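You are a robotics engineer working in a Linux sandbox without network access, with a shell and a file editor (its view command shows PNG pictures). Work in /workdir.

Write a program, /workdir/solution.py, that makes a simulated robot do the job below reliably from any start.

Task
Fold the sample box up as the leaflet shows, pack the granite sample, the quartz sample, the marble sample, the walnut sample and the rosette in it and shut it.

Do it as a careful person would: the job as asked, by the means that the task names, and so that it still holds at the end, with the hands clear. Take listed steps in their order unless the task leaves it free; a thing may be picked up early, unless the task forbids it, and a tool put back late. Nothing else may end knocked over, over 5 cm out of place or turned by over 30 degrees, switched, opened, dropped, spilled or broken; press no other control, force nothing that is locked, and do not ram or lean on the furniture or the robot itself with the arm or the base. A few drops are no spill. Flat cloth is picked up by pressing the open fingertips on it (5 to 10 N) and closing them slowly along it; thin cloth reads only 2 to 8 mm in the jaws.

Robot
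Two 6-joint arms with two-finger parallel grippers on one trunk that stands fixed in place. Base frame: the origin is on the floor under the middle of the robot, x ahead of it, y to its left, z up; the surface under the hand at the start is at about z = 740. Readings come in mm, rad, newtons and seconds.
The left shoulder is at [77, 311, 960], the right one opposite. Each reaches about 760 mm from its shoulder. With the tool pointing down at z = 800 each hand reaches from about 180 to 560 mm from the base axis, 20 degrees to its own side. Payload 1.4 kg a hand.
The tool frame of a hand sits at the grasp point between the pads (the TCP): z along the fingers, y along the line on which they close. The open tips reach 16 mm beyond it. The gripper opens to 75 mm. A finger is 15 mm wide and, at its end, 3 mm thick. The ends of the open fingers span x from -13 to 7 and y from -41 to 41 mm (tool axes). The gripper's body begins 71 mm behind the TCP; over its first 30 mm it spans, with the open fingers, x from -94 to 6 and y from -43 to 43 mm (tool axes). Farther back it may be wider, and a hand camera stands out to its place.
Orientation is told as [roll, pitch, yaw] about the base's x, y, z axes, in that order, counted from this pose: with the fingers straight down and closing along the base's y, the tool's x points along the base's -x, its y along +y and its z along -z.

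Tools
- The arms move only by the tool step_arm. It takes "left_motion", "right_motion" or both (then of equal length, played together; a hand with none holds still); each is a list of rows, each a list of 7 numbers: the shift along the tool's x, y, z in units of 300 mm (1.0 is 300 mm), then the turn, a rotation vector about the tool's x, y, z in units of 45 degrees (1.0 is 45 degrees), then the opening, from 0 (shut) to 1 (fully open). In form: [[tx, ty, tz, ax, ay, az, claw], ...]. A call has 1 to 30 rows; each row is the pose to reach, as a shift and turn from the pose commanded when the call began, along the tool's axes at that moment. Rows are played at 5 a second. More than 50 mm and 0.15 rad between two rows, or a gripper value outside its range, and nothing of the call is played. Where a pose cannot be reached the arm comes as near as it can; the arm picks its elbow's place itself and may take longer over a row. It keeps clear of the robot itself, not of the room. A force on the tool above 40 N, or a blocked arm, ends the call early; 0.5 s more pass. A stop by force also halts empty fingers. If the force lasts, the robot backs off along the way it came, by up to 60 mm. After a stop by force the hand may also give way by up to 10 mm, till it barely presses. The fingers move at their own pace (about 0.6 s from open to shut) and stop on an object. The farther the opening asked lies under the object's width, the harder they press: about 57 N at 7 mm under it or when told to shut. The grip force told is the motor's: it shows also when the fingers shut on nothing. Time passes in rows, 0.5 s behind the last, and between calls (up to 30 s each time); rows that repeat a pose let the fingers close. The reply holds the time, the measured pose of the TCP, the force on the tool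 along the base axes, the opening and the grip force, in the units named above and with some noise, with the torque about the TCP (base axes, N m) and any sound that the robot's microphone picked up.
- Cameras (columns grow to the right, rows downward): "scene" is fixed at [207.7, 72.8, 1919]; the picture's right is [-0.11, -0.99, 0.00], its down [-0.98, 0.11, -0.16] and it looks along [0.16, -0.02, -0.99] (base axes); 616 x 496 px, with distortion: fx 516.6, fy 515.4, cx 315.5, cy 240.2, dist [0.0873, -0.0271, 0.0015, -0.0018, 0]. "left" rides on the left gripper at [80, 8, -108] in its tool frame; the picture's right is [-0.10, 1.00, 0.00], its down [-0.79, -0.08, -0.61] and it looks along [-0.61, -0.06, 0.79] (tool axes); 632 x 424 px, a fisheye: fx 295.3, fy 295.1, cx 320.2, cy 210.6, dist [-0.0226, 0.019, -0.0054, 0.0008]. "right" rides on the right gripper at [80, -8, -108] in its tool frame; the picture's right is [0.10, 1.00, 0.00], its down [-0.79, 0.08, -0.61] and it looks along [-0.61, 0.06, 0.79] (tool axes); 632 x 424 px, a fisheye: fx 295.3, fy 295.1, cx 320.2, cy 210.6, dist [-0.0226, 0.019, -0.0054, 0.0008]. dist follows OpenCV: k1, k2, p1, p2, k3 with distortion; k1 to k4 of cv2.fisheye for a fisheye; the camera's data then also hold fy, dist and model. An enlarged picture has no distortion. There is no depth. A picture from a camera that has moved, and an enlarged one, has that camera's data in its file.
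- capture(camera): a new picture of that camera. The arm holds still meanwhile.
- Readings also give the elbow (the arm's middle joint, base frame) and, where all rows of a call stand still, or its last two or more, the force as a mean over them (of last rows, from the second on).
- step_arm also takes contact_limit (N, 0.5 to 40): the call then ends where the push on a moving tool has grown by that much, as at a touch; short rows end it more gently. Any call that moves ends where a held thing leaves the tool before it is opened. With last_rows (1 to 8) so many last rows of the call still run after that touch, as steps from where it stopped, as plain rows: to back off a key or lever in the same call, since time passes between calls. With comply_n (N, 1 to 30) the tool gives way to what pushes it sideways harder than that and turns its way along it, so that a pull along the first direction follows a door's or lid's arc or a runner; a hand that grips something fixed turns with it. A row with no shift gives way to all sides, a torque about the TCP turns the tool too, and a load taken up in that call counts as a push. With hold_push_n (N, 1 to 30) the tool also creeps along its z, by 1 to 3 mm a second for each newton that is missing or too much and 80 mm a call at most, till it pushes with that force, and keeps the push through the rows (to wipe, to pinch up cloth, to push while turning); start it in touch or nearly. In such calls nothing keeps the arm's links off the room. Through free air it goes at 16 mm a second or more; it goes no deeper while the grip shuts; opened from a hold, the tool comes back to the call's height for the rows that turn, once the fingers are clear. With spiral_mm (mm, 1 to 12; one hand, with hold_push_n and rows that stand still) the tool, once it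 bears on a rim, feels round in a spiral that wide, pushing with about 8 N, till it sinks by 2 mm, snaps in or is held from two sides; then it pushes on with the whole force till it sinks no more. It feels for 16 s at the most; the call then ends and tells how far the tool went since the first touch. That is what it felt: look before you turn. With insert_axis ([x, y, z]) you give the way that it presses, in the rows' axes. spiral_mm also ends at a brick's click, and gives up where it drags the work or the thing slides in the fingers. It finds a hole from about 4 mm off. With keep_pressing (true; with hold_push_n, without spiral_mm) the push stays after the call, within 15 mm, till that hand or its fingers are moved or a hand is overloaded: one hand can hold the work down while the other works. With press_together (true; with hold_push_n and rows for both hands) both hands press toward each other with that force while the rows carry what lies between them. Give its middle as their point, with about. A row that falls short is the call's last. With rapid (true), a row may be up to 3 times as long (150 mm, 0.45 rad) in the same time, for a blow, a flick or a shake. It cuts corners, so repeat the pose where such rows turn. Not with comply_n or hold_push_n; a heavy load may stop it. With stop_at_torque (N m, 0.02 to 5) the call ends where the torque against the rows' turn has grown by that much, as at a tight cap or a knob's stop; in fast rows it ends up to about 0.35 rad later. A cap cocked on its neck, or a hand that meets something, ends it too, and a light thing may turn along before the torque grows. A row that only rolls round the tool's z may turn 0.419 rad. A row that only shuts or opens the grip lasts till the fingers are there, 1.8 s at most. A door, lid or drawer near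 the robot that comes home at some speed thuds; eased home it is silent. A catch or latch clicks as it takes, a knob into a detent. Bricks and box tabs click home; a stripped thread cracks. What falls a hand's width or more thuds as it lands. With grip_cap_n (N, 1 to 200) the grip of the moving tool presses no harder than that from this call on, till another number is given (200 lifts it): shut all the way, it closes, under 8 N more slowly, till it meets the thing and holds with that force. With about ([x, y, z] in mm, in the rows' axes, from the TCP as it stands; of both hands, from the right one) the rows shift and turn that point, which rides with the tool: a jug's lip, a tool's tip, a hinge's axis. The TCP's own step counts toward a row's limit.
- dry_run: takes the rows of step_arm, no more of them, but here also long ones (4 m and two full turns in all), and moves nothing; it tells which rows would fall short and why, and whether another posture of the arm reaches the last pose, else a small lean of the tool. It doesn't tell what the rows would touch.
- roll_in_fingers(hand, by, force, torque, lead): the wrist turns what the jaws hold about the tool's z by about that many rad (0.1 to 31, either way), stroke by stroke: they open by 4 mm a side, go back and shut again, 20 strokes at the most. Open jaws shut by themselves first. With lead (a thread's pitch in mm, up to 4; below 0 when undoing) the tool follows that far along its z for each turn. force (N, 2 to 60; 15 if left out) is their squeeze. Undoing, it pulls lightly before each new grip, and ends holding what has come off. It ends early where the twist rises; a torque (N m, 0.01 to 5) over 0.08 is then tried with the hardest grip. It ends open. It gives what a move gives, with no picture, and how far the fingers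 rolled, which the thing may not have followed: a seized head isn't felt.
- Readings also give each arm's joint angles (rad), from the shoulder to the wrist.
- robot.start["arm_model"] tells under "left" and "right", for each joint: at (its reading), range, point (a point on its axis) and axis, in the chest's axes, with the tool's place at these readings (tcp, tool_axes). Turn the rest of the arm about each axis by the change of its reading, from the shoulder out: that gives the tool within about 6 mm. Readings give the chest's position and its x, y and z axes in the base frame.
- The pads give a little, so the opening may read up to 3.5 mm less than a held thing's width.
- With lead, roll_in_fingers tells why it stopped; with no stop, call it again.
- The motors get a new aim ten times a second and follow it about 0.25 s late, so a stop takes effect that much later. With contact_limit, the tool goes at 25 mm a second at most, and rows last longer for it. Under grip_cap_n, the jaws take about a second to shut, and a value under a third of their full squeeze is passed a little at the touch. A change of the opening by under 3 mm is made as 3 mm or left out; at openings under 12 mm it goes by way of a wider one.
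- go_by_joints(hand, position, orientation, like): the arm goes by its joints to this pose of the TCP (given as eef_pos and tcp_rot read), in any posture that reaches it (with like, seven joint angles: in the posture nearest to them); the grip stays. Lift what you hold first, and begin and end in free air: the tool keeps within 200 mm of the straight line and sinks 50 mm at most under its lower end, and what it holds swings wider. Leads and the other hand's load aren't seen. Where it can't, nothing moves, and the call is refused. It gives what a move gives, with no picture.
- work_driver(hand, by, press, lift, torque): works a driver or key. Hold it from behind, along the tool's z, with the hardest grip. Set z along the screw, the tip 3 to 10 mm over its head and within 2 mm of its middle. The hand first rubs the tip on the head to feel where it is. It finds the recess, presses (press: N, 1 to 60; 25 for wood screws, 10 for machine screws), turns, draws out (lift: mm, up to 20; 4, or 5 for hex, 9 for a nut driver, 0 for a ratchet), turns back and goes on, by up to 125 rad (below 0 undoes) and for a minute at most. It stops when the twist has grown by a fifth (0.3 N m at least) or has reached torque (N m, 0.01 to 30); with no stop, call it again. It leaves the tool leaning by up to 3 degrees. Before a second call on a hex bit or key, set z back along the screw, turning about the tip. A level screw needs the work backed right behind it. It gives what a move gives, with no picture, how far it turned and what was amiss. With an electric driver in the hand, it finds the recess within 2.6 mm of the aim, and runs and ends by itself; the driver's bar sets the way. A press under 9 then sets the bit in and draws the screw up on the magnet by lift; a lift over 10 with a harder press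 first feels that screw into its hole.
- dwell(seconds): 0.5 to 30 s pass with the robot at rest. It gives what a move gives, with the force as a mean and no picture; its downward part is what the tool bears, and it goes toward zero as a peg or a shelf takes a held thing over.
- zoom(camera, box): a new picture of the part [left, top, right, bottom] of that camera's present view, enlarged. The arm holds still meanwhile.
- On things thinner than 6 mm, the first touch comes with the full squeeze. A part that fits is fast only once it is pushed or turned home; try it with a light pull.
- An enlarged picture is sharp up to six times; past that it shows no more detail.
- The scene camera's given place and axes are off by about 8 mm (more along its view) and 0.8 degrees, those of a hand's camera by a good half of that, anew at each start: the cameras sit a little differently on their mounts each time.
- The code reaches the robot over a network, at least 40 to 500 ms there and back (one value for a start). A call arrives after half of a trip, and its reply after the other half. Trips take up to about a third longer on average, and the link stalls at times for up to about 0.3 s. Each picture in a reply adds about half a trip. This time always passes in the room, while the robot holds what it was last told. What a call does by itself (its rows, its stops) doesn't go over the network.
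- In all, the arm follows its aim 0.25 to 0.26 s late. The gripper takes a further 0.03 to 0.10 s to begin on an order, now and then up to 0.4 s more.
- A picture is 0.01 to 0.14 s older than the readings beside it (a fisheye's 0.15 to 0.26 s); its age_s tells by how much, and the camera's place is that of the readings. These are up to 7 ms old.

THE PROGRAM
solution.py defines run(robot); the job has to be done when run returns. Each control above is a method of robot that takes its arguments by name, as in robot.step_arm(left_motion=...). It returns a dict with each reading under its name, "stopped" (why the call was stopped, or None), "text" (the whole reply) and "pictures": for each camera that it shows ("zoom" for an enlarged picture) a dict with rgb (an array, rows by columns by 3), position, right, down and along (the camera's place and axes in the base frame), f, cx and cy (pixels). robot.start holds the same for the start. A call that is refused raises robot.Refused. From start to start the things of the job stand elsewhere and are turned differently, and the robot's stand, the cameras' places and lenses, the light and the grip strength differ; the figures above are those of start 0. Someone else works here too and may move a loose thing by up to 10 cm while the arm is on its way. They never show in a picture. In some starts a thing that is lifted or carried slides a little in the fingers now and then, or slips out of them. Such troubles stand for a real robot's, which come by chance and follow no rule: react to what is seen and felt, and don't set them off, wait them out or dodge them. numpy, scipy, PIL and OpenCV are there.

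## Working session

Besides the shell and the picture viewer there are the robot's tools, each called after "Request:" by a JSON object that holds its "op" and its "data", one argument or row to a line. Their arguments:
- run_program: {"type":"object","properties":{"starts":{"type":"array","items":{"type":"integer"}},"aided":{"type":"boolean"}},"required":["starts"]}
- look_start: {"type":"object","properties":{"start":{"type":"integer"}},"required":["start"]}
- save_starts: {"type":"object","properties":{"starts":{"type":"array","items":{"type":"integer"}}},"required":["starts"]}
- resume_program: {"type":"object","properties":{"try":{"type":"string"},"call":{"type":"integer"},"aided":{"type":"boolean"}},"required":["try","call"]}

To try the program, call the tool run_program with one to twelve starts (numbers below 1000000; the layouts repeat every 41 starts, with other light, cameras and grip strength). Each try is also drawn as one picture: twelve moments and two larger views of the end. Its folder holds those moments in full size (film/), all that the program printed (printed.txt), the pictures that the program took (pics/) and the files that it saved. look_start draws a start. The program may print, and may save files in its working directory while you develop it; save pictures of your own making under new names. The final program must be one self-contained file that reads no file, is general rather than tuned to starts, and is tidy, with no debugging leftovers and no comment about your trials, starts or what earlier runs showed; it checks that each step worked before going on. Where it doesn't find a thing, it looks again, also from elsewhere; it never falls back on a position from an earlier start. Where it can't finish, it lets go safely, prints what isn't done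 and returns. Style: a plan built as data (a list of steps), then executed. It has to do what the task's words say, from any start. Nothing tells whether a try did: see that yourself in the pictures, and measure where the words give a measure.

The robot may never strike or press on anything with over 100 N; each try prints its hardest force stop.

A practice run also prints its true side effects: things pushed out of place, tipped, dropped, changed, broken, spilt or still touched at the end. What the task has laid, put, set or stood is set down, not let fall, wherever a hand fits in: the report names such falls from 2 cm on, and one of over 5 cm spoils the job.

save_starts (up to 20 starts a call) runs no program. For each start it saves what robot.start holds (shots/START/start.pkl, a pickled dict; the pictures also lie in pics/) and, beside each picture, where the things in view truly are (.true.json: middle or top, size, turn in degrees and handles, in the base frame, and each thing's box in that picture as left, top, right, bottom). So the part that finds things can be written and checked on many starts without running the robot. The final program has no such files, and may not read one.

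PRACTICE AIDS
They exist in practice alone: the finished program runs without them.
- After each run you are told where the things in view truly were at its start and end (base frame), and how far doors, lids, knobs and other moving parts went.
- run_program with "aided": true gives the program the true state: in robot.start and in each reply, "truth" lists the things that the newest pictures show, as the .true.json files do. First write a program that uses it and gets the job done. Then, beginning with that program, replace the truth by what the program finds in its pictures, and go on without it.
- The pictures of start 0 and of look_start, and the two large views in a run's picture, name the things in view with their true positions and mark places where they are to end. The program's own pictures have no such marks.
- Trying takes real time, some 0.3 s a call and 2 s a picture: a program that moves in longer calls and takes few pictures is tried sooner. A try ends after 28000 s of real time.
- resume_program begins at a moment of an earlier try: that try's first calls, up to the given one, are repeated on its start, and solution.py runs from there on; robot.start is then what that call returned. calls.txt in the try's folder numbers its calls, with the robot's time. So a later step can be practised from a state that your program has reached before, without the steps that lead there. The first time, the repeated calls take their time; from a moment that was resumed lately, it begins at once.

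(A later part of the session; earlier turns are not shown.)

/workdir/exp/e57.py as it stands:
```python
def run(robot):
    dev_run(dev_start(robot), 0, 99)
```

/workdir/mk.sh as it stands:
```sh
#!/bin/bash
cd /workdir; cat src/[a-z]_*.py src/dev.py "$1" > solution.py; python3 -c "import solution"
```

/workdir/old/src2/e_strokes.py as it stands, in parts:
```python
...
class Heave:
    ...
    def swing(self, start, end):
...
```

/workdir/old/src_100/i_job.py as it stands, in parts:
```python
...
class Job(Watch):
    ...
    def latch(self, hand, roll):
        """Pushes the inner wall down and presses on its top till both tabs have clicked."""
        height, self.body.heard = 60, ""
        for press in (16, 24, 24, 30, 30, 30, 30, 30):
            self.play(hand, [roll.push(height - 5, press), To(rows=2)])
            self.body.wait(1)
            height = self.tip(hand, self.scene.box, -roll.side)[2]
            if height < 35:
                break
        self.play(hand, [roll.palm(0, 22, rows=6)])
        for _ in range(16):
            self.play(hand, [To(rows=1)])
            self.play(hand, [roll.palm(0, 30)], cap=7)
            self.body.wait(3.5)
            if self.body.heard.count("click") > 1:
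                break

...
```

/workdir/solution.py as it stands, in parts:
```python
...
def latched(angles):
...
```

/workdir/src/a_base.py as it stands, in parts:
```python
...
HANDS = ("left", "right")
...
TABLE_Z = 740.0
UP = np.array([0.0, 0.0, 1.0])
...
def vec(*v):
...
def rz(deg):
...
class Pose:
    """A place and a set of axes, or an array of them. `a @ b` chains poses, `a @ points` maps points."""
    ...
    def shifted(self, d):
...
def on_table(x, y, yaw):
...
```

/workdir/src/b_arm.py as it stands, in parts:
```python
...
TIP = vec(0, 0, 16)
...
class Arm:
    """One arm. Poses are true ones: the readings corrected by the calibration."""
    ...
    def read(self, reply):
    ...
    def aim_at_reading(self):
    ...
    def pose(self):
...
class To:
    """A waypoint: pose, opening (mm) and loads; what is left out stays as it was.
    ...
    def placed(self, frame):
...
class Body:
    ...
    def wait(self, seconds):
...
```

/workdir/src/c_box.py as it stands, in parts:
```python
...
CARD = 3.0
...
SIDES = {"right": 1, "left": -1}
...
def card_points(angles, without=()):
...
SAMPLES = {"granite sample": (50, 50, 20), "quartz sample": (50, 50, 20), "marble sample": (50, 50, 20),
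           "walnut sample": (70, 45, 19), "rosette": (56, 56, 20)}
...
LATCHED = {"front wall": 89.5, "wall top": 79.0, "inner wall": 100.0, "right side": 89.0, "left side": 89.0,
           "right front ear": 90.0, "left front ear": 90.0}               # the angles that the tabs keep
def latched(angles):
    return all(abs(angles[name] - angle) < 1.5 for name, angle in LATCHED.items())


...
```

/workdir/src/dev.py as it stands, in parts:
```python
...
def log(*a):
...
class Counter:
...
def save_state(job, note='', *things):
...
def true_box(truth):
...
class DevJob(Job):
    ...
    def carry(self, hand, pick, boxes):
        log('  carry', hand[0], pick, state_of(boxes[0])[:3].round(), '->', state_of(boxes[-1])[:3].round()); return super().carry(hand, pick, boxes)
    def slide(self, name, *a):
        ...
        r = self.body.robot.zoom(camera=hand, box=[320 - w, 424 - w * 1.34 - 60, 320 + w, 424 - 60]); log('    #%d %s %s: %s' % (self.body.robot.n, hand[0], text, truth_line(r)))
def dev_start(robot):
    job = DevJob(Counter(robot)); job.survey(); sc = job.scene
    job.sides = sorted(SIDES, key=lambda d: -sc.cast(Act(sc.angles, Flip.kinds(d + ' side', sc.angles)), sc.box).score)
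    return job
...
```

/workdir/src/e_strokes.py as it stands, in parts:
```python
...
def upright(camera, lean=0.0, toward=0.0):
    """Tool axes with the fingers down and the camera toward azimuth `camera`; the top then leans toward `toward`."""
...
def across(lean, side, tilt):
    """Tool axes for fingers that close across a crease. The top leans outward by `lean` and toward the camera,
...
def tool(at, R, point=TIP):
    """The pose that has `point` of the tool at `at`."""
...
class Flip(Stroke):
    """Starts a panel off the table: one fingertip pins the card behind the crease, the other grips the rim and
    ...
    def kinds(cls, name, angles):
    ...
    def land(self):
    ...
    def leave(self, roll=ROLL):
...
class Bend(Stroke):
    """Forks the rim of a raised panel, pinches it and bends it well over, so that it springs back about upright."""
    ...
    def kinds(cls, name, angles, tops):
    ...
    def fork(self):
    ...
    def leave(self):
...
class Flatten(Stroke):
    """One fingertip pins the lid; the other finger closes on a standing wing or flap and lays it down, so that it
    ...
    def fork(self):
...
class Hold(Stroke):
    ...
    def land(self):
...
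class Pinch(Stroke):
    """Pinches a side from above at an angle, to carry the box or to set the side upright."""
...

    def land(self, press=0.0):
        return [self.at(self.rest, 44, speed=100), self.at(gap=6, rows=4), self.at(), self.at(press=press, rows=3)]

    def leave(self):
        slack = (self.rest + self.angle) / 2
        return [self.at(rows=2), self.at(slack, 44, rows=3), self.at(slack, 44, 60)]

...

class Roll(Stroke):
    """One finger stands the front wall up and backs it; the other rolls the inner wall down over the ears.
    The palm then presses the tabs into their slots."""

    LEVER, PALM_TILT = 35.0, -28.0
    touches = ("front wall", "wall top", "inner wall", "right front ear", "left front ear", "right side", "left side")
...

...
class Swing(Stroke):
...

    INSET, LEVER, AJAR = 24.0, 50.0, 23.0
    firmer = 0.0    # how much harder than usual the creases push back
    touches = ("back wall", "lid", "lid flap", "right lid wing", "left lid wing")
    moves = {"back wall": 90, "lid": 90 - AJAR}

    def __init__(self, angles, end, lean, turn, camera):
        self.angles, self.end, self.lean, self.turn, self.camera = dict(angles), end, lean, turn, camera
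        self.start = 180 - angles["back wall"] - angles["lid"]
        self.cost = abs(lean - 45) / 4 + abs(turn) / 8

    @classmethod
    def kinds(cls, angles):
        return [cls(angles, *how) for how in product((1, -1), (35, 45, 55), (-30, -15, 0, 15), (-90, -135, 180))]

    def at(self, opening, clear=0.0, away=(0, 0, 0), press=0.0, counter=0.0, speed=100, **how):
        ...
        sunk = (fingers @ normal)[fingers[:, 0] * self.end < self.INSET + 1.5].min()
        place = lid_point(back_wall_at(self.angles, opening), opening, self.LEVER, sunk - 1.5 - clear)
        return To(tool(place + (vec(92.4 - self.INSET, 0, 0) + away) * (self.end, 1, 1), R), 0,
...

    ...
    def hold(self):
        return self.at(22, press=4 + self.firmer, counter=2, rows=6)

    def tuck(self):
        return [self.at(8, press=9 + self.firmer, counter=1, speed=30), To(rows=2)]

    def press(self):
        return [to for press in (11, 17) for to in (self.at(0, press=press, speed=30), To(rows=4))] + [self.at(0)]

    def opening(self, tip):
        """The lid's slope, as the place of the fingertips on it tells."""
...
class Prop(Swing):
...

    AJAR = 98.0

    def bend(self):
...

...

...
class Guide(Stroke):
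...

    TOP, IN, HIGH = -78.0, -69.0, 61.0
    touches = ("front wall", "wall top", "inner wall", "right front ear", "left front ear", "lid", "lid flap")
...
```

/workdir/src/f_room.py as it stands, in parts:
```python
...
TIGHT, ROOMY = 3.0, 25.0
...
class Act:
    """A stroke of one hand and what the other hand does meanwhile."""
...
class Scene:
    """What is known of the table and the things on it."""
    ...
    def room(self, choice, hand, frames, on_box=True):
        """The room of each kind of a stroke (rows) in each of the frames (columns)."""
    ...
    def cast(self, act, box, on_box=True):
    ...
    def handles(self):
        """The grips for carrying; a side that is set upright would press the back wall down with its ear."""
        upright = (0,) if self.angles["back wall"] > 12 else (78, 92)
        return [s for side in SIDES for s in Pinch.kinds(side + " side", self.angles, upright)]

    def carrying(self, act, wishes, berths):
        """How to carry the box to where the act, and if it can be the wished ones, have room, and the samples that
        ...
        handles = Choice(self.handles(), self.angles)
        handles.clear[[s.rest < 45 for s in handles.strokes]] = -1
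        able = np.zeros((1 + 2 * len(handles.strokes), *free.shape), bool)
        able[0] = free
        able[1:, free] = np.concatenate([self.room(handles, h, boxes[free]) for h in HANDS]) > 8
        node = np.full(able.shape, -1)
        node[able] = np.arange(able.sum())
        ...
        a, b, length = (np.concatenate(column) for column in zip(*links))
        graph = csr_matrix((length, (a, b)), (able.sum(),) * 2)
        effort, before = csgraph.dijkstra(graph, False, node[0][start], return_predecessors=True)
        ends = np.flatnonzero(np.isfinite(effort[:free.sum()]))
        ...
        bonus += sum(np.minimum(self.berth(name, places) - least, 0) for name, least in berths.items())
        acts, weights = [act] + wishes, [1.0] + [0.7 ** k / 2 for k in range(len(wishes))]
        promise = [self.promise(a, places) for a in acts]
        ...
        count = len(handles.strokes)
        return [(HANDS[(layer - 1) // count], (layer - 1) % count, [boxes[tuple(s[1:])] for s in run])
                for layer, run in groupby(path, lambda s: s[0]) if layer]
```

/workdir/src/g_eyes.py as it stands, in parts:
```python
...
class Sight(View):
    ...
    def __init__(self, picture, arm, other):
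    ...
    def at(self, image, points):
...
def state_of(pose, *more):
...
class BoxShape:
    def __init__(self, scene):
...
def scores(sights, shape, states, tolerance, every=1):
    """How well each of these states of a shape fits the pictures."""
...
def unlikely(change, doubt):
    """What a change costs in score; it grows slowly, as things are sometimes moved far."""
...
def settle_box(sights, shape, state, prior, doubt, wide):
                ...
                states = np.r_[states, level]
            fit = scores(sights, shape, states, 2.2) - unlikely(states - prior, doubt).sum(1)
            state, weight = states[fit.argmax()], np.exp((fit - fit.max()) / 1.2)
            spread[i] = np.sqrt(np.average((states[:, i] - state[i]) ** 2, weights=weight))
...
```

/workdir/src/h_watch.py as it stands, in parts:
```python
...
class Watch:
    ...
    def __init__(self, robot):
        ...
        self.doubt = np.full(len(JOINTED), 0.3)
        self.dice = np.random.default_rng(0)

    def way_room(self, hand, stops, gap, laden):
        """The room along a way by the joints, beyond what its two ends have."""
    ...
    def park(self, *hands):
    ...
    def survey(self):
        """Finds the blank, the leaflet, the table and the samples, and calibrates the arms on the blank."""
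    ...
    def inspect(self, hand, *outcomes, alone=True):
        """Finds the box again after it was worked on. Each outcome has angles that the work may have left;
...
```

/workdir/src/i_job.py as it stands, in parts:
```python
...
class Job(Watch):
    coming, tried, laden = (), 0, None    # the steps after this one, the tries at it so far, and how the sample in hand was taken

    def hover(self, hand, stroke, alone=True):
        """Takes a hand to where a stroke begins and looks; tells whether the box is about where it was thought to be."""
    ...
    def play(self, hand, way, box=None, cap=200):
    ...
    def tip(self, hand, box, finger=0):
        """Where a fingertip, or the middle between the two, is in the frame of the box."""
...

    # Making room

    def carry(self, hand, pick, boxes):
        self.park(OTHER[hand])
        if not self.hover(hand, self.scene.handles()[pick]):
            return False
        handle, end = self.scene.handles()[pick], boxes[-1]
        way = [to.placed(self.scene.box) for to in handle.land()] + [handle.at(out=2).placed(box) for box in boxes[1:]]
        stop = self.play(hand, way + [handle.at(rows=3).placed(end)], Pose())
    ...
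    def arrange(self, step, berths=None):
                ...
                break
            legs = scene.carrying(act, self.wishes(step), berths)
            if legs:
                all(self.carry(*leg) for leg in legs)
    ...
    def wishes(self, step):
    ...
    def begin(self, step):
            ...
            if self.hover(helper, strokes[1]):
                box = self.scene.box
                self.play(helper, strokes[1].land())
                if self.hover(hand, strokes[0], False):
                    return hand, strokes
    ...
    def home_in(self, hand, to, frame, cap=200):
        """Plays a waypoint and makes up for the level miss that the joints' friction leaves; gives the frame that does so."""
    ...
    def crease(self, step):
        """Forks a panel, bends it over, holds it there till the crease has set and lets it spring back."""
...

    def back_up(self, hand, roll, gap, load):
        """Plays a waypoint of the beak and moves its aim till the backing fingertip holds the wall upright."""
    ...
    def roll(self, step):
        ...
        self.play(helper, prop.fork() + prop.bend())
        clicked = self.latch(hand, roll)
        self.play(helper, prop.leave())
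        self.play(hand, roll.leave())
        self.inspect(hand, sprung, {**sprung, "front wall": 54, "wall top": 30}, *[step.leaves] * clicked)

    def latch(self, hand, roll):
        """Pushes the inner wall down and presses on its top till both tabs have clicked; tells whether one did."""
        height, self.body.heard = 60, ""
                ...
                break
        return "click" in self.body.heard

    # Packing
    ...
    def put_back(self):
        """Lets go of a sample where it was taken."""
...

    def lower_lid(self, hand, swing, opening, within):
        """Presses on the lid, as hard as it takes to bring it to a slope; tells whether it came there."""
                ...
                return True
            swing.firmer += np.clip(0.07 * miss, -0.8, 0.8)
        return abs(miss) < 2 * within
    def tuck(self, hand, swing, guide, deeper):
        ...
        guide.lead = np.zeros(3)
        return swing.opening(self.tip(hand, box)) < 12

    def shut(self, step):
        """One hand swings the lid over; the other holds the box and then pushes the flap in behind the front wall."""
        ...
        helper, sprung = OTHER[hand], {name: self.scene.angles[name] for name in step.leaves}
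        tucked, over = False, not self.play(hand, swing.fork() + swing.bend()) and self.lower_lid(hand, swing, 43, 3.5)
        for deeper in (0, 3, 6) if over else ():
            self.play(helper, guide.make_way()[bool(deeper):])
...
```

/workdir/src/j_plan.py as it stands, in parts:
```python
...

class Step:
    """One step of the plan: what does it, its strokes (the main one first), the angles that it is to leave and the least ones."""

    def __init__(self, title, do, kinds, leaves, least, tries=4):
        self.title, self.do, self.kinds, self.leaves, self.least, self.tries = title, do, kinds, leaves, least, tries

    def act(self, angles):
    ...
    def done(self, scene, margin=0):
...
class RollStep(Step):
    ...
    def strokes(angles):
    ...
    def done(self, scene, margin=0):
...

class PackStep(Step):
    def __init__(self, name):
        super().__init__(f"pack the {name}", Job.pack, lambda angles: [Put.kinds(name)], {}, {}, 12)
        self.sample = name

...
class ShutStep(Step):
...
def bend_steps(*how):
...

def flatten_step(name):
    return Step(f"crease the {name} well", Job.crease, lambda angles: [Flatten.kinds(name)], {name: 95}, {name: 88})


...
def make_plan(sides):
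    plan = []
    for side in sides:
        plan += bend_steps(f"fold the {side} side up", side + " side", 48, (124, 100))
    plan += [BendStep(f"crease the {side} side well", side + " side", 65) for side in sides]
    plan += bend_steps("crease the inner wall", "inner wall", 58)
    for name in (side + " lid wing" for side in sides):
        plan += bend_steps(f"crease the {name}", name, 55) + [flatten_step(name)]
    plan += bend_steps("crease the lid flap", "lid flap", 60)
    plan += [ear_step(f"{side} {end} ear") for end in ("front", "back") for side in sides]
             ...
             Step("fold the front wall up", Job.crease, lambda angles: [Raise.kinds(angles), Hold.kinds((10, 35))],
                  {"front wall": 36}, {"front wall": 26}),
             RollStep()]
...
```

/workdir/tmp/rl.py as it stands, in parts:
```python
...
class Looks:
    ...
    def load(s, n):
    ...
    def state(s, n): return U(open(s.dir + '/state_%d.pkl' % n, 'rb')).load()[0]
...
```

```bash
cd /workdir && nproc; free -m | head -2; cat /sys/fs/cgroup/memory.max 2>/dev/null; for s in 42 60 79; do echo "== $s"; a=$(grep '\] step 29 ' runs/101_start$s/log.txt | head -1 | sed 's/^\[\([0-9]*\).*/\1/'); sed -n '/\] step 29 /,$p' runs/101_start$s/log.txt | grep -E 'begin|inspect|<' | cut -c1-140; ./dt.sh 101_start$s $a 9999 BW,LID,FLAP,RW,LW | cut -c1-130; done
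```

```text
2
               total        used        free      shared  buff/cache   available
Mem:            3984         303        3750          13         110        3681
== 42
  begin r Swing(end=1,lean=45,turn=0,came=-90,star=141) Guide(alon=-30)
    self.inspect(hand, sprung, {"back wall": 86, "lid": 70, "lid flap": 76}, *[step.leaves] * tucked)
614 l [-30 -82 52]>[-30 -78 56] F [-1 2 10] | 
617 r [68 71 98]>[68 59 98] F [1 4 0] | RW=90 LID=20 BW=90
619 r [66 61 92]>[68 50 91] F [2 3 2] | RW=90 LID=34 BW=90
621 r [66 56 92]>[68 50 91] F [1 2 2] | RW=90 LID=41 FLAP=71
623 r [69 52 90]>[68 50 91] F [-1 2 3] | RW=90 LID=46 FLAP=71
625 l [-30 -109 64]>[-30 -108 64] F [0 3 -1] | RW=90 LID=46 FLAP=71
627 r [71 44 81]>[68 43 85] F [1 2 3] | RW=90 FLAP=71 LID=60
629 r [71 40 74]>[68 38 78] F [1 3 2] | FLAP=71 RW=90 LID=70
631 r [71 40 74]>[68 38 78] F [1 2 2] | FLAP=71 RW=90 LID=70
633 r [71 40 74]>[68 38 78] F [0 2 2] | FLAP=71 RW=90 LID=70
635 r [71 40 74]>[68 38 78] F [0 2 2] | FLAP=71 RW=90 LID=70
637 r [71 40 74]>[68 38 78] F [1 1 2] | FLAP=71 RW=90 LID=70
639 r [71 40 74]>[68 38 78] F [-1 1 2] | FLAP=71 RW=90 LID=70
641 r [71 40 74]>[68 38 78] F [1 1 1] | FLAP=71 RW=90 LID=70
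645 r [73 35 60]>[68 33 63] F [0 4 8] | FLAP=95 RW=90 LID=84
647 l [-30 -114 114]>[-30 -112 115] F [0 3 -2] | RW=90 LID=90 BW=90 FLAP=91
649 r [69 34 58]>[68 32 55] F [1 1 4] | RW=90 LID=92 BW=88 FLAP=87
651 r [129 90 134]>[128 90 135] F [-2 1 -2] | FLAP=87 RW=90 LID=92
== 60
  begin r Swing(end=1,lean=45,turn=0,came=-90,star=143) Guide(alon=0)
    <924 step_arm ['r'] 15 rows: None | the right forearm leant on something, up to 6 N>
    self.inspect(hand, sprung, {"back wall": 86, "lid": 70, "lid flap": 76}, *[step.leaves] * tucked)
897 l [7 -104 28]>[0 -78 56] F [0 -1 2] | 
900 r [74 62 92]>[68 59 98] F [3 3 0] | RW=98 LID=7 BW=90
902 r [76 57 83]>[68 50 92] F [2 3 1] | RW=98 LID=7 BW=90
904 l [-3 -113 64]>[0 -108 64] F [-5 3 -2] | RW=98 LID=6 BW=90
906 r [79 49 75]>[68 43 85] F [2 2 0] | RW=98 LID=5 BW=90
908 r [78 48 76]>[68 43 85] F [2 2 0] | RW=98 LID=4 BW=90
910 r [78 48 76]>[68 43 85] F [1 2 0] | RW=98 LID=4 BW=90
912 r [78 48 76]>[68 43 85] F [2 1 1] | RW=98 LID=4 BW=90
914 r [78 49 76]>[68 43 85] F [1 -1 0] | RW=98 LID=4 BW=90
916 r [74 46 74]>[68 38 78] F [0 2 1] | RW=98 LID=4 BW=90
920 r [103 37 33]>[68 33 63] F [-1 1 0] | RW=98 BW=85
922 l [-2 -115 116]>[0 -112 115] F [1 -1 -2] | RW=98 BW=85 LID=4
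924 r [77 35 45]>[68 32 56] F [0 0 -1] | BW=86 RW=98 LID=4
926 r [128 91 135]>[128 90 135] F [-2 0 0] | RW=98 FLAP=69
== 79
  begin r Swing(end=1,lean=45,turn=0,came=180,star=145) Guide(alon=-30)
    self.inspect(hand, sprung, {"back wall": 86, "lid": 70, "lid flap": 76}, *[step.leaves] * tucked)
682 l [-29 -80 55]>[-30 -78 56] F [1 0 11] | 
685 r [75 69 94]>[68 58 97] F [1 7 0] | RW=92 LID=16
687 r [75 66 92]>[68 49 91] F [2 5 2] | RW=92 LID=19
689 r [75 64 91]>[68 49 91] F [1 3 0] | RW=92 LID=22
691 r [75 62 90]>[68 49 91] F [1 3 2] | RW=92 LID=24
693 r [75 58 88]>[68 49 91] F [2 5 2] | RW=92 LID=31
695 r [75 55 86]>[68 49 91] F [2 4 2] | RW=92 LID=36
697 l [-30 -109 63]>[-30 -108 64] F [3 3 0] | RW=92 LID=28
699 r [74 43 80]>[68 43 84] F [1 4 2] | RW=92 LID=33
701 r [73 46 76]>[68 38 78] F [1 3 3] | RW=92 LID=33 BW=90
706 r [95 -2 21]>[68 33 64] F [0 2 1] | BW=79 RW=92
708 l [-31 -110 115]>[-30 -112 115] F [-1 0 -2] | BW=79 RW=92
710 r [68 28 50]>[68 32 57] F [0 -1 -1] | BW=72 RW=92 LID=21
712 r [127 88 133]>[128 90 135] F [0 -4 -1] | RW=92 FLAP=71 LID=15
```

```bash
cd /workdir && cp -r src old/src_101 && python3 - <<'P'
import re
def sub(f, a, b, n=1):
    s = open('src/' + f).read(); assert s.count(a) >= 1, (f, a); assert n == 0 or s.count(a) == n, (f, a, s.count(a)); open('src/' + f, 'w').write(s.replace(a, b))
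# ---- swing lever
sub('e_strokes.py', '''    INSET, LEVER, AJAR = 24.0, 50.0, 23.0
    firmer = 0.0    # how much harder than usual the creases push back
''', '''    INSET, AJAR, LEVERS = 24.0, 23.0, (92, 72)
    firmer = 0.0    # how much harder than usual the creases push back
''')
sub('e_strokes.py', '''    def __init__(self, angles, end, lean, turn, camera):
        self.angles, self.end, self.lean, self.turn, self.camera = dict(angles), end, lean, turn, camera
        self.start = 180 - angles["back wall"] - angles["lid"]
        self.cost = abs(lean - 45) / 4 + abs(turn) / 8
''', '''    def __init__(self, angles, end, lean, turn, camera, lever):
        self.angles, self.end, self.lean, self.turn, self.camera, self.lever = dict(angles), end, lean, turn, camera, lever
        self.start = 180 - angles["back wall"] - angles["lid"]
        self.cost = abs(lean - 45) / 4 + abs(turn) / 8 + (max(self.LEVERS) - lever) / 4
''')
sub('e_strokes.py', "(-30, -15, 0, 15), (-90, -135, 180))]", "(-30, -15, 0, 15), (-90, -135, 180), cls.LEVERS)]")
sub('e_strokes.py', "opening, self.LEVER, sunk", "opening, self.lever, sunk")
sub('e_strokes.py', '''    AJAR = 98.0
''', '''    AJAR, LEVERS = 98.0, (50,)
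''')
sub('e_strokes.py', "return self.at(22, press=4 + self.firmer, counter=2, rows=6)", "return self.at(22, press=3 + self.firmer, counter=1.5, rows=6)")
sub('e_strokes.py', "return [self.at(8, press=9 + self.firmer, counter=1, speed=30), To(rows=2)]", "return [self.at(8, press=6.5 + self.firmer, counter=1, speed=30), To(rows=2)]")
sub('e_strokes.py', "for press in (11, 17) for to in", "for press in (8, 13) for to in")
sub('e_strokes.py', "TOP, IN, HIGH = -78.0, -69.0, 61.0", "TOP, IN, HIGH = -75.0, -69.0, 61.0")
sub('i_job.py', "swing.firmer += np.clip(0.07 * miss, -0.8, 0.8)", "swing.firmer += np.clip(0.09 * miss, -0.8, 0.8)")
sub('i_job.py', "return swing.opening(self.tip(hand, box)) < 12", "return -10 < swing.opening(self.tip(hand, box)) < 12")
sub('i_job.py', '''        tucked, over = False, not self.play(hand, swing.fork() + swing.bend()) and self.lower_lid(hand, swing, 43, 3.5)
''', '''        if not self.bear_on_wall(helper, guide):
            self.play(helper, guide.leave())
            return self.inspect(hand)
        tucked, over = False, not self.play(hand, swing.fork() + swing.bend()) and self.lower_lid(hand, swing, 43, 3.5)
''')
sub('i_job.py', '''{"back wall": 86, "lid": 70, "lid flap": 76}, *[step.leaves] * tucked)''', '''{"back wall": 86, "lid": 70, "lid flap": 76}, step.leaves)''')
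sub('i_job.py', '''    def lower_lid(''', '''    def bear_on_wall(self, hand, guide):
        """Tells whether the fingertips bear on the top of the front wall; where they have slid off it, they try again."""
        for _ in range(3):
            _, y, z = self.tip(hand, self.scene.box)
            if z > 47:
                break
            self.play(hand, [guide.at(y, z, rows=2), guide.at(y, 70)])
            guide.lead[1] += 2.5 * np.sign(guide.TOP - y)
            self.play(hand, guide.land())
        guide.lead = np.zeros(3)
        return self.tip(hand, self.scene.box)[2] > 47

    def lower_lid(''')
sub('i_job.py', '''                box = self.scene.box
                self.play(helper, strokes[1].land())
''', '''                box, (near, *down) = self.scene.box, strokes[1].land()
                self.play(helper, down, self.home_in(helper, near, box))
''')
# ---- latch
sub('i_job.py', "        clicked = self.latch(hand, roll)\n", "        self.latch(hand, roll)\n")
sub('i_job.py', '''"wall top": 30}, *[step.leaves] * clicked)''', '''"wall top": 30}, step.leaves)''')
sub('i_job.py', '''till both tabs have clicked; tells whether one did."""''', '''till both tabs have clicked."""''')
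sub('i_job.py', '''        return "click" in self.body.heard
''', '')
sub('c_box.py', '''    return all(abs(angles[name] - angle) < 1.5 for name, angle in LATCHED.items())''',
 '''    """Only the tabs keep the front wall and the sides upright."""
    return angles["front wall"] > 80 and min(angles["right side"], angles["left side"]) > 83''')
# ---- unexpected panels
sub('g_eyes.py', "fit = scores(sights, shape, states, 2.2) - unlikely(states - prior, doubt).sum(1)\n            state, weight",
    "fit = scores(sights, shape, states, 2.2) - unlikely(states - prior, doubt) @ np.where(doubt < 6, 2.0, 1.0)\n            state, weight")
sub('j_plan.py', '''{"front wall": 36}, {"front wall": 26})''', '''{"front wall": 36, "inner wall": 54}, {"front wall": 26})''')
# ---- flatten
sub('j_plan.py', '''def flatten_step(name):
    return Step(f"crease the {name} well", Job.crease, lambda angles: [Flatten.kinds(name)], {name: 95}, {name: 88})
''', '''def wing_steps(name):
    start, bend = bend_steps(f"crease the {name}", name, 65)
    flatten = Step(f"crease the {name} well", Job.flatten, lambda angles: [Flatten.kinds(name)], {name: 95}, {name: 88}, 6)
    flatten.start = bend
    return [start, bend, flatten]
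''')
sub('j_plan.py', '''    for name in (side + " lid wing" for side in sides):
        plan += bend_steps(f"crease the {name}", name, 55) + [flatten_step(name)]
''', '''    for side in sides:
        plan += wing_steps(side + " lid wing")
''')
sub('i_job.py', '''    def back_up(''', '''    def flatten(self, step):
        """Lays a wing over; one that leans out too far for that is first bent again."""
        return self.crease(step) if step.start.done(self.scene) else self.bend(step.start)

    def back_up(''')
# ---- carrying
sub('f_room.py', '''        upright = (0,) if self.angles["back wall"] > 12 else (78, 92)
        return [s for side in SIDES for s in Pinch.kinds(side + " side", self.angles, upright)]
''', '''        raised = self.angles["back wall"] > 12
        grips = [s for side in SIDES for s in Pinch.kinds(side + " side", self.angles, (0, 80) if raised else (78, 92))]
        for grip in grips:
            grip.cost += 3 * raised * (grip.angle - grip.rest)
        return grips
''')
sub('f_room.py', "def carrying(self, act, wishes, berths):", "def carrying(self, act, wishes, berths, least_room):")
sub('f_room.py', "for h in HANDS]) > 8\n", "for h in HANDS]) > least_room\n")
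sub('f_room.py', '''        acts, weights = [act] + wishes''', '''        bonus += np.minimum(able[1:, free].sum(0), 12)[ends] / 4
        acts, weights = [act] + wishes''')
sub('i_job.py', '''            legs = scene.carrying(act, self.wishes(step), berths)
''', '''            wishes = self.wishes(step)
            legs = scene.carrying(act, wishes, berths, 8)
            if not legs and cast.room < 7:
                legs = scene.carrying(act, wishes, berths, 1)
''')
P
cat tmp/rl.py | head -40; ls shots | tr '\n' ' '; ls runs/101_start59 | grep state | tail -3; grep '\] step 29 \|ABORT' runs/101_*/log.txt | cut -c1-120
```

```text
# run-log loader: L = Looks('100_start43'); d = L.load(591); d['sight']
import sys, glob, pickle, os
sys.path.insert(0, '/workdir')
import solution as S
from solution import *
class U(pickle.Unpickler):
    def persistent_load(self, i): return None if i in ('robot', 'shape') else getattr(S, i)
class Looks:
    def __init__(s, run):
        s.dir = '/workdir/runs/' + run
        s.calls = sorted(int(f.split('_')[-1][:-4]) for f in glob.glob(s.dir + '/look_*.pkl'))
        pics = sorted((f for f in glob.glob(s.dir + '/pics/*.png') if 'zoom' not in f and '/000_' not in f), key=lambda f: int(os.path.basename(f).split('_')[0]))
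        s.pics = dict(zip(s.calls, pics[-len(s.calls):]))
    def load(s, n):
        d = U(open(s.dir + '/look_%03d.pkl' % n, 'rb')).load()
        d['picture']['rgb'] = cv2.imread(s.pics[n])[..., ::-1].copy(); arms = d['scene'].arms
        d['sight'] = Sight(d['picture'], arms[d['hand']], arms[OTHER[d['hand']]])
        d['now'] = {t['name'][11:]: t['now'] for t in d['truth'] if 'now' in t}
        return d
    def state(s, n): return U(open(s.dir + '/state_%d.pkl' % n, 'rb')).load()[0]
def overlay(sight,shape,state,k=1,tol=1.2):
    im=cv2.resize(sight.rgb[...,::-1].copy(),None,fx=k,fy=k,interpolation=cv2.INTER_CUBIC)
    o=shape.outline(state[None],sight.pose.p); m,kind=merits(sight,*o,tol); uv=sight.project(o[0][0])
    for u,mm,kk in zip(uv,m[0],kind[0]):
        if kk: cv2.circle(im,(int((u[0]+.5)*k*16-8),int((u[1]+.5)*k*16-8)),20,((0,200,0) if mm>.4 else (0,0,255)) if kk!=WEAK else ((255,200,0) if mm>.3 else (255,0,255)),-1,cv2.LINE_AA,4)
    return im
def brief(state): return ' '.join('%s=%.0f' % (SHORT[n], a) for n, a in zip(JOINTED, state[6:]) if abs(a) > 1.5)
0 1 10 11 12 13 14 15 16 17 18 19 2 20 21 22 23 24 25 26 27 28 29 3 30 31 32 33 34 35 36 37 38 39 4 40 5 6 7 8 9 state_73.pkl
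state_83.pkl
state_91.pkl
runs/101_start41/log.txt:[124 t=-1 cpu=34] ABORT step 1 fold the left side up: Trouble('no hand has room for it')
runs/101_start42/log.txt:[611 t=-1 cpu=262] step 29 shut the lid
runs/101_start42/log.txt:[652 t=-1 cpu=263] ABORT step 29 shut the lid: TypeError("can't multiply sequence by non-int of
runs/101_start43/log.txt:[285 t=-1 cpu=72] ABORT step 13 crease the left lid wing well: Trouble('failed')
runs/101_start44/log.txt:[647 t=-1 cpu=320] ABORT step 23 roll the inner wall in: Trouble('failed')
runs/101_start59/log.txt:[459 t=-1 cpu=258] ABORT step 21 fold the back wall up: Trouble('no hand has room for it')
runs/101_start60/log.txt:[894 t=-1 cpu=280] step 29 shut the lid
runs/101_start60/log.txt:[927 t=-1 cpu=281] ABORT step 29 shut the lid: TypeError("can't multiply sequence by non-int of
runs/101_start61/log.txt:[832 t=-1 cpu=280] ABORT step 23 roll the inner wall in: Trouble('failed')
runs/101_start79/log.txt:[679 t=-1 cpu=326] step 29 shut the lid
runs/101_start79/log.txt:[713 t=-1 cpu=328] ABORT step 29 shut the lid: TypeError("can't multiply sequence by non-int of
```

```bash
cd /workdir && ./mk.sh exp/e57.py && cat > tmp/t1.py <<'P'
from rl import *
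import time
for run, n in (('101_start42', 611), ('101_start60', 894), ('101_start79', 679)):
    job = Looks(run).state(n); sc = job.scene; step = ShutStep(); t = time.time()
    cast = sc.cast(step.act(sc.angles), sc.box); ks = step.kinds(sc.angles)
    print(run, state_of(sc.box)[:3], cast.hand, '%.0f %.0f' % (cast.score, cast.room), [{k: v for k, v in vars(kinds[i]).items() if isinstance(v, (int, float))} for kinds, i in zip(ks, cast.picks)], '%.1f s' % (time.time() - t))
    if cast.score < 9:
        legs = sc.carrying(step.act(sc.angles), [], {}, 8); print('  ', legs and [(h, p, state_of(b[-1])[:3]) for h, p, b in legs], '%.1f s' % (time.time() - t))
        if legs:
            cast = sc.cast(step.act(sc.angles), legs[-1][2][-1]); print('  ', cast.hand, '%.0f %.0f' % (cast.score, cast.room), [{k: v for k, v in vars(kinds[i]).items() if isinstance(v, (int, float))} for kinds, i in zip(ks, cast.picks)])
job = Looks('101_start59').state(459); sc = job.scene; plan = make_plan(job.sides); step = plan[21]; job.coming = plan[22:]
for least in (8, 1):
    t = time.time(); legs = sc.carrying(step.act(sc.angles), job.wishes(step), {}, least); H = sc.handles()
    print(least, legs and [(h, H[p].name, H[p].angle, H[p].rest, state_of(b[-1])[:3]) for h, p, b in legs], '%.1f s' % (time.time() - t))
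P
cd tmp && python3 t1.py; cd ..; ls shots/0 shots/0/pics; python3 -c "
import json,glob
for t in json.load(open(glob.glob('shots/0/pics/*scene.true.json')[0])):
    if 'box,' not in t['name'] and len(t['name'])<16: print(str(t)[:200])
" | head -20
```

```text
101_start42 [ 375.1  -86.7 -140.9] right 24 25 [{'end': 1, 'lean': 45, 'turn': 0, 'camera': -90, 'lever': 92, 'start': np.float64(141.12048623477435), 'cost': 0.0}, {'along': -30, 'cost': 2.0}] 0.6 s
101_start60 [ 447.4   17.  -160.6] right 23 25 [{'end': 1, 'lean': 45, 'turn': 15, 'camera': -90, 'lever': 92, 'start': np.float64(143.1122176561549), 'cost': 1.875}, {'along': 0, 'cost': 0.0}] 0.6 s
101_start79 [ 420.8  -94.2 -102.4] right 20 25 [{'end': 1, 'lean': 45, 'turn': -15, 'camera': -135, 'lever': 92, 'start': np.float64(145.07077487424277), 'cost': 1.875}, {'along': -30, 'cost': 7.0}] 0.6 s
8 [('right', 'left side', 80, np.float64(69.35998455854907), array([433.1, -56.6, -49.8]))] 47.2 s
1 [('right', 'right side', np.float64(67.46982528939066), np.float64(67.46982528939066), array([ 403.1,  -21.6, -139.8]))] 38.9 s
shots/0:
pics
start.pkl

shots/0/pics:
000_left.json
000_left.png
000_left.true.json
000_right.json
000_right.png
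000_right.true.json
000_scene.json
000_scene.png
000_scene.true.jsonTraceback (most recent call last):
  File "<string>", line 4, in <module>
    if 'box,' not in t['name'] and len(t['name'])<16: print(str(t)[:200])
                     ~^^^^^^^^
TypeError: string indices must be integers, not 'str'
```

```bash
cd /workdir && python3 - <<'P'
def sub(f, a, b, n=1):
    s = open('src/' + f).read(); assert s.count(a) >= 1, (f, a); assert n == 0 or s.count(a) == n, (f, a, s.count(a)); open('src/' + f, 'w').write(s.replace(a, b))
sub('f_room.py', "def carrying(self, act, wishes, berths, least_room):", "def carrying(self, act, wishes, berths):")
sub('f_room.py', '''        able = np.zeros((1 + 2 * len(handles.strokes), *free.shape), bool)
        able[0] = free
        able[1:, free] = np.concatenate([self.room(handles, h, boxes[free]) for h in HANDS]) > least_room
''', '''        room = np.zeros((1 + 2 * len(handles.strokes), *free.shape), np.float32)
        room[0, free] = ROOMY
        room[1:, free] = np.concatenate([self.room(handles, h, boxes[free]) for h in HANDS])
        able = room > 1
''')
sub('f_room.py', '''        graph = csr_matrix((length, (a, b)), (able.sum(),) * 2)
''', '''        tight = np.maximum(9 - room[able], 0) / 8
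        graph = csr_matrix((length + tight[a] + tight[b], (a, b)), (able.sum(),) * 2)
''')
sub('f_room.py', "np.minimum(able[1:, free].sum(0), 12)[ends] / 4", "np.minimum((room[1:, free] > 8).sum(0), 12)[ends] / 4")
sub('f_room.py', "grip.cost += 3 * raised", "grip.cost += 5 * raised")
sub('i_job.py', '''            wishes = self.wishes(step)
            legs = scene.carrying(act, wishes, berths, 8)
            if not legs and cast.room < 7:
                legs = scene.carrying(act, wishes, berths, 1)
''', '''            legs = scene.carrying(act, self.wishes(step), berths)
''')
P
./mk.sh exp/e57.py; cat > tmp/t1.py <<'P'
from rl import *
import time, resource
job = Looks('101_start59').state(459); sc = job.scene; plan = make_plan(job.sides); step = plan[21]; job.coming = plan[22:]
t = time.time(); legs = sc.carrying(step.act(sc.angles), job.wishes(step), {}); H = sc.handles()
print(legs and [(h, H[p].name, H[p].angle, H[p].rest, state_of(b[-1])[:3]) for h, p, b in legs], '%.1f s' % (time.time() - t), resource.getrusage(0).ru_maxrss / 1e3)
P
cat > tmp/t2.py <<'P'
from rl import *
import json, pickle
def scene_of(n):
    start = pickle.load(open('/workdir/shots/%d/start.pkl' % n, 'rb')); T = {}
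    for f in glob.glob('/workdir/shots/%d/pics/*.true.json' % n):
        d = json.load(open(f)); d = d if isinstance(d, list) else next(v for v in d.values() if isinstance(v, list))
        T.update({t['name']: t for t in d})
    return start, T
if __name__ == '__main__':
    start, T = scene_of(0)
    for k, t in T.items():
        if not k.startswith('sample box,') and 'now' not in t: print(str(t)[:160])
P
cd tmp && python3 t1.py; python3 t2.py; grep -h 'survey box' ../runs/101_start4[1-4]/log.txt | cut -c1-150
```

```text
[('right', 'right side', np.float64(67.46982528939066), np.float64(67.46982528939066), array([ 403.1,  -21.6, -139.8]))] 41.8 s 380.568
{'name': 'sample box', 'centre': [399.0, -193.0, 741.0], 'size': [193.0, 163.0, 3.0], 'yaw': -167.0, 'tilt': 0, 'foot_top_z': [740.0, 743.0], 'box': [-12, 117, 
{'name': 'granite sample', 'centre': [539.0, 104.0, 750.0], 'size': [50.0, 50.0, 20.0], 'yaw': -14.0, 'tilt': 0, 'foot_top_z': [740.0, 760.0], 'box': [84, 212, 
{'name': 'sample box inside', 'top': [400.0, -194.0, 743.0], 'size': [166.0, 126.0], 'yaw': -167.0}
{'name': 'quartz sample', 'centre': [652.0, 25.0, 750.0], 'size': [50.0, 50.0, 20.0], 'yaw': 80.0, 'tilt': 0, 'foot_top_z': [740.0, 760.0], 'box': [85, 251, 113
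{'name': 'marble sample', 'centre': [311.0, 48.0, 750.0], 'size': [50.0, 50.0, 20.0], 'yaw': 41.0, 'tilt': 0, 'foot_top_z': [740.0, 760.0], 'box': [14, 90, 52, 
{'name': 'walnut sample', 'centre': [427.0, 92.0, 749.0], 'size': [70.0, 45.0, 19.0], 'yaw': 48.0, 'tilt': 0, 'foot_top_z': [740.0, 759.0], 'box': [52, 150, 92,
{'name': 'rosette', 'centre': [589.0, 204.0, 750.0], 'size': [56.0, 56.0, 20.0], 'yaw': -133.0, 'tilt': 0, 'foot_top_z': [740.0, 759.0], 'box': [132, 230, 170, 
survey box [ 401.7 -194.5  740. ] -167 fix [ 2.7 -1.5  0. ] leaflet [ 670. -236.  740.] -7 table [ 250. -770.] [935. 415.] [array([ 0.9,  0.3, -0.1, -
survey box [ 467.1 -248.6  740. ] 165 fix [-11.9  -7.6   0. ] leaflet [ 694. -260.  740.] 3 table [ 235. -825.] [925. 360.] [array([-0.3,  0.6, -0.8, 
survey box [ 512.5 -200.   740. ] 176 fix [ 2.5 -3.   0. ] leaflet [ 730. -108.  740.] -6 table [ 300. -820.] [985. 365.] [array([-0.3, -0.1, -0.9, -0
survey box [328.2 -73.6 740. ] 170 fix [11.2 -5.6  0. ] leaflet [558. -28. 740.] 2 table [ 160. -685.] [845. 520.] [array([-0.8,  0.9, -1.3, -2.9, -0.
```

```bash
cd /workdir/tmp && cat > t3.py <<'P'
from t2 import *
for n in range(41):
    start, T = scene_of(n)
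    sc = Scene({h: Arm(h, start) for h in HANDS}); sc.box = true_box(T.values())
    sc.samples = {k: on_table(*T[k]['centre'][:2], T[k]['yaw']) for k in SAMPLES if k in T}
    sc.edge = (sc.box @ card_points(sc.angles))[:, 0].min() - 5
    out = []
    for d in SIDES:
        name = d + ' side'; A = {**sc.angles, name: 19}
        f = sc.cast(Act(sc.angles, Flip.kinds(name, sc.angles)), sc.box); b = sc.cast(Act(A, Bend.kinds(name, A, (124, 100))), sc.box)
        out.append((f.score, f.room, b.score, b.room))
    best = max(out, key=lambda o: min(o[0], o[2]))
    if min(best[0], best[2]) < 12: print(n, state_of(sc.box)[:3], np.round(out).tolist())
P
python3 t3.py
```

```text
2 [ 510. -197.  176.] [[5.0, 5.0, -5.0, 11.0], [-99.0, -99.0, -99.0, -99.0]]
10 [ 458. -196. -171.] [[18.0, 20.0, 9.0, 25.0], [-99.0, -99.0, -99.0, -99.0]]
14 [ 462. -242. -165.] [[22.0, 22.0, 11.0, 17.0], [-99.0, -99.0, -99.0, -99.0]]
17 [ 512. -198.  165.] [[13.0, 22.0, 11.0, 17.0], [-99.0, -99.0, -99.0, -99.0]]
18 [499. -53. 179.] [[-37.0, 1.0, -14.0, 3.0], [-99.0, -99.0, -99.0, -99.0]]
21 [ 507. -126.  174.] [[7.0, 8.0, 5.0, 21.0], [-99.0, -99.0, -99.0, -99.0]]
23 [ 466. -281.  180.] [[-99.0, -99.0, -28.0, 2.0], [-99.0, -99.0, -99.0, -99.0]]
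25 [ 511. -135.  159.] [[18.0, 25.0, 11.0, 25.0], [-99.0, -99.0, -99.0, -99.0]]
30 [ 451. -232. -174.] [[13.0, 14.0, 12.0, 12.0], [-99.0, -99.0, -99.0, -99.0]]
31 [ 432. -218.  176.] [[7.0, 9.0, 9.0, 11.0], [-30.0, 2.0, -99.0, -99.0]]
32 [ 471. -106. -175.] [[10.0, 11.0, 4.0, 9.0], [-99.0, -99.0, -99.0, -99.0]]
33 [523.  12. 146.] [[1.0, 10.0, 11.0, 25.0], [-99.0, -99.0, -99.0, -99.0]]
35 [ 461. -154. -154.] [[15.0, 15.0, 11.0, 25.0], [-99.0, -99.0, -99.0, -99.0]]
38 [ 499. -128.  170.] [[15.0, 24.0, 11.0, 25.0], [-99.0, -99.0, -99.0, -99.0]]
```

```bash
cd /workdir && python3 - <<'P'
def sub(f, a, b, n=1):
    s = open('src/' + f).read(); assert s.count(a) >= 1, (f, a); assert n == 0 or s.count(a) == n, (f, a, s.count(a)); open('src/' + f, 'w').write(s.replace(a, b))
sub('e_strokes.py', '''    def land(self, press=0.0):
        return [self.at(self.rest, 44, speed=100), self.at(gap=6, rows=4), self.at(), self.at(press=press, rows=3)]
''', '''    def land(self, press=0.0):
        return [self.at(self.rest, 44, speed=100), self.at(gap=6, rows=4), self.at(), self.at(press=press, rows=3)]

    def bear(self):
        return self.at(out=2)
''')
sub('e_strokes.py', '''class Roll(Stroke):''', '''class Drag(Stroke):
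    """Both open fingertips pressed on the floor of the box, to draw it along while no side stands."""

    PRESS = 9.0

    def __init__(self, place, turn, tilt):
        self.place, self.R, self.cost = vec(*place, CARD), rz(turn) @ across(0, 1, tilt), abs(tilt) / 3

    @classmethod
    def kinds(cls):
        return [cls(*how) for how in product(((-45, 0), (45, 0), (0, 50)), range(0, 360, 45), (-15, 0, 15))]

    def at(self, height=-1.0, press=PRESS, **how):
        return To(tool(self.place + height * UP, self.R), 70, [(-press * UP, TIP)], **how)

    def land(self):
        return [self.at(8, 0), self.at(press=0, speed=50), self.at(rows=4)]

    def bear(self):
        return self.at(speed=70)

    def leave(self):
        return [self.at(press=0, rows=3), self.at(65, 0)]

    def keys(self):
        return [self.at(65, 0), self.at()]


class Roll(Stroke):''')
sub('i_job.py', "[handle.at(out=2).placed(box) for box in boxes[1:]]", "[handle.bear().placed(box) for box in boxes[1:]]")
sub('f_room.py', '''        grips = [s for side in SIDES for s in Pinch.kinds(side + " side", self.angles, (0, 80) if raised else (78, 92))]
''', '''        grips = [s for side in SIDES for s in Pinch.kinds(side + " side", self.angles, (0, 80) if raised else (78, 92)) if s.rest > 45]
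''')
sub('f_room.py', "        return grips\n", "        return grips or Drag.kinds()\n")
sub('f_room.py', "        handles.clear[[s.rest < 45 for s in handles.strokes]] = -1\n", "")
sub('i_job.py', '''        if not self.hover(hand, self.scene.handles()[pick]):
            return False
        handle, end = self.scene.handles()[pick], boxes[-1]
''', '''        if not self.hover(hand, handle):
            return False
        end = boxes[-1]
''')
sub('i_job.py', "def carry(self, hand, pick, boxes):", "def carry(self, hand, handle, boxes):")
sub('f_room.py', "[(HANDS[(layer - 1) // count], (layer - 1) % count, [", "[(HANDS[(layer - 1) // count], handles.strokes[(layer - 1) % count], [")
sub('dev.py', "log('  carry', hand[0], pick,", "log('  carry', hand[0], type(pick).__name__, '%.0f' % getattr(pick, 'angle', 0),")

# ---- executor
sub('i_job.py', '''    # Making room
''', '''    def let_go(self):
        """Takes both hands off the work and to their rests, whatever they were doing."""
        self.body.wait(0.6)
        for arm in self.arms.values():
            arm.aim_at_reading()
            arm.in_doubt = True
        if self.laden:
            self.put_back()
        for hand, arm in self.arms.items():
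            if arm.pose.p[2] < TABLE_Z + 90:
                self.play(hand, [To(gap=max(arm.gap, 30), rows=3), To(arm.pose.shifted(70 * UP), speed=80)], Pose())
        self.park()

    def attend(self, step, coming):
        """Works at a step till it is done or its tries are used up; tells whether it is done well enough to go on."""
        self.coming, lost = coming, False
        for self.tried in range(step.tries):
            try:
                if lost:
                    self.let_go()
                    self.inspect("right", {}, step.leaves)
                lost = False
                if step.done(self.scene):
                    break
                self.take_on(step)
            except self.faults as fault:
                print(f"{step.title}: {fault}")
                lost = True
        return not lost and step.done(self.scene, 6)

    def take_on(self, step):
        step.do(self, step)

    # Making room
''')
sub('h_watch.py', '''        self.dice = np.random.default_rng(0)
''', '''        self.dice = np.random.default_rng(0)
        self.faults = Trouble, robot.Refused, ValueError, IndexError
''')
s = open('src/j_plan.py').read()
s = s.replace('''class Step:
    """One step of the plan: what does it, its strokes (the main one first), the angles that it is to leave and the least ones."""
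''', '''class Step:
    """One step of the plan: what does it, its strokes (the main one first), the angles that it is to leave and the least ones."""

    vital = True    # whether the steps after it need it
''').replace('''class PackStep(Step):
''', '''class PackStep(Step):
    vital = False

''')
s += '''

def side_order(scene):
    """The sides of the box, the one that the hands reach better first."""
    def ease(side):
        flip, bend = bend_steps("", side + " side", 0, (124, 100))
        return min(scene.cast(flip.act(scene.angles), scene.box).score, scene.cast(bend.act({**scene.angles, **flip.leaves}), scene.box).score)

    return sorted(SIDES, key=ease, reverse=True)


def execute(job, plan):
    """Works through the plan; gives the steps that are not done."""
    undone = []
    for i, step in enumerate(plan):
        if not job.attend(step, plan[i + 1:]):
            if step.vital:
                return undone + plan[i:]
            undone.append(step)
    return undone


def work(job):
    try:
        job.survey()
        undone = execute(job, make_plan(side_order(job.scene)))
    except job.faults as fault:
        print(f"cannot begin: {fault}")
        undone = make_plan(list(SIDES))
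    job.let_go() if undone else job.park()
    print("not done: " + "; ".join(dict.fromkeys(step.title for step in undone)) if undone else "The box is folded, packed and shut.")
'''
open('src/j_plan.py', 'w').write(s)
s = open('src/dev.py').read()
s = s[:s.index('def dev_start')] + '''    def take_on(self, step):
        i = 29 - len(self.coming)
        save_state(self, 'step %d %s%s' % (i, step.title, ' (try %d)' % (self.tried + 1) if self.tried else ''))
        self.detail = isinstance(step, self.detailed)
        try: super().take_on(step)
        except Exception as e:
            log('  FAULT %r' % e, '' if isinstance(e, Trouble) else traceback.format_exc()[-900:]); raise
        finally: self.detail = False
    def let_go(self):
        log('  let go'); super().let_go()
DevJob.detailed = (ShutStep,)
def dev_run(job, first=None):
    try:
        if first is None: work(job)
        else: print([s.title for s in execute(job, make_plan(side_order(job.scene))[first:])]); job.park()
    except Exception as e:
        log('CRASH', traceback.format_exc()[-1200:]); print('crash', repr(e)[:80])
    save_state(job, 'END')
'''
open('src/dev.py', 'w').write(s)
open('exp/e57.py', 'w').write('def run(robot):\n    dev_run(DevJob(Counter(robot)))\n')
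P
./mk.sh exp/e57.py; cd tmp; cat > t3.py <<'P'
from t2 import *
import time
for n in (2, 18, 23, 33):
    start, T = scene_of(n)
    sc = Scene({h: Arm(h, start) for h in HANDS}); sc.box = true_box(T.values())
    sc.samples = {k: on_table(*T[k]['centre'][:2], T[k]['yaw']) for k in SAMPLES if k in T}
    sc.edge = 270; sc.corners = vec(270, -800), vec(950, 400); t = time.time()
    plan = make_plan(side_order(sc)); job = Job.__new__(Job); job.scene = sc; job.coming = plan[1:]
    legs = sc.carrying(plan[0].act(sc.angles), job.wishes(plan[0]), {})
    print(n, plan[0].title, state_of(sc.box)[:3], legs and [(h, p.place, state_of(b[-1])[:3]) for h, p, b in legs], '%.0f s' % (time.time() - t))
P
python3 t3.py
```

```text
2 fold the right side up [ 510. -197.  176.] [('right', array([ 0., 50.,  3.]), array([ 360., -162.,  -94.]))] 5 s
18 fold the right side up [499. -53. 179.] [('right', array([ 0., 50.,  3.]), array([ 409., -193., -121.]))] 7 s
23 fold the right side up [ 466. -281.  180.] [('right', array([ 0., 50.,  3.]), array([ 406., -281., -120.]))] 4 s
33 fold the right side up [523.  12. 146.] [('right', array([ 0., 50.,  3.]), array([ 373., -128., -109.]))] 9 s
```

```bash
cd /workdir && python3 - <<'P'
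def sub(f, a, b, n=1):
    s = open('src/' + f).read(); assert s.count(a) >= 1, (f, a); assert n == 0 or s.count(a) == n, (f, a, s.count(a)); open('src/' + f, 'w').write(s.replace(a, b))
sub('i_job.py', '''        self.coming, lost = coming, False
        for self.tried in range(step.tries):
            try:
                if lost:
                    self.let_go()
                    self.inspect("right", {}, step.leaves)
                lost = False
''', '''        self.coming = coming
        for self.tried in range(step.tries):
            try:
                if self.upset:
                    self.let_go()
                    self.inspect("right", {}, step.leaves)
                self.upset = False
''')
sub('i_job.py', "                lost = True\n        return not lost and", "                self.upset = True\n        return not self.upset and")
sub('i_job.py', '''    coming, tried, laden = (), 0, None    # the steps after this one, the tries at it so far, and how the sample in hand was taken
''', '''    coming, tried = (), 0    # the steps after this one, and the tries at it so far
    laden = None             # how and where the sample in hand was taken
    upset = False            # whether a try was broken off
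''')
sub('j_plan.py', '''    job.let_go() if undone else job.park()
    print("not done: " + "; ".join(dict.fromkeys(step.title for step in undone)) if undone else "The box is folded, packed and shut.")
''', '''    if undone:
        job.let_go()
        print("Not done: " + "; ".join(dict.fromkeys(step.title for step in undone)) + ".")
    else:
        job.park()
        print("The box is folded, packed and shut.")
''')
P
./mk.sh exp/e57.py && python3 -m pyflakes solution.py 2>/dev/null | head
```

```text
(no output)
```

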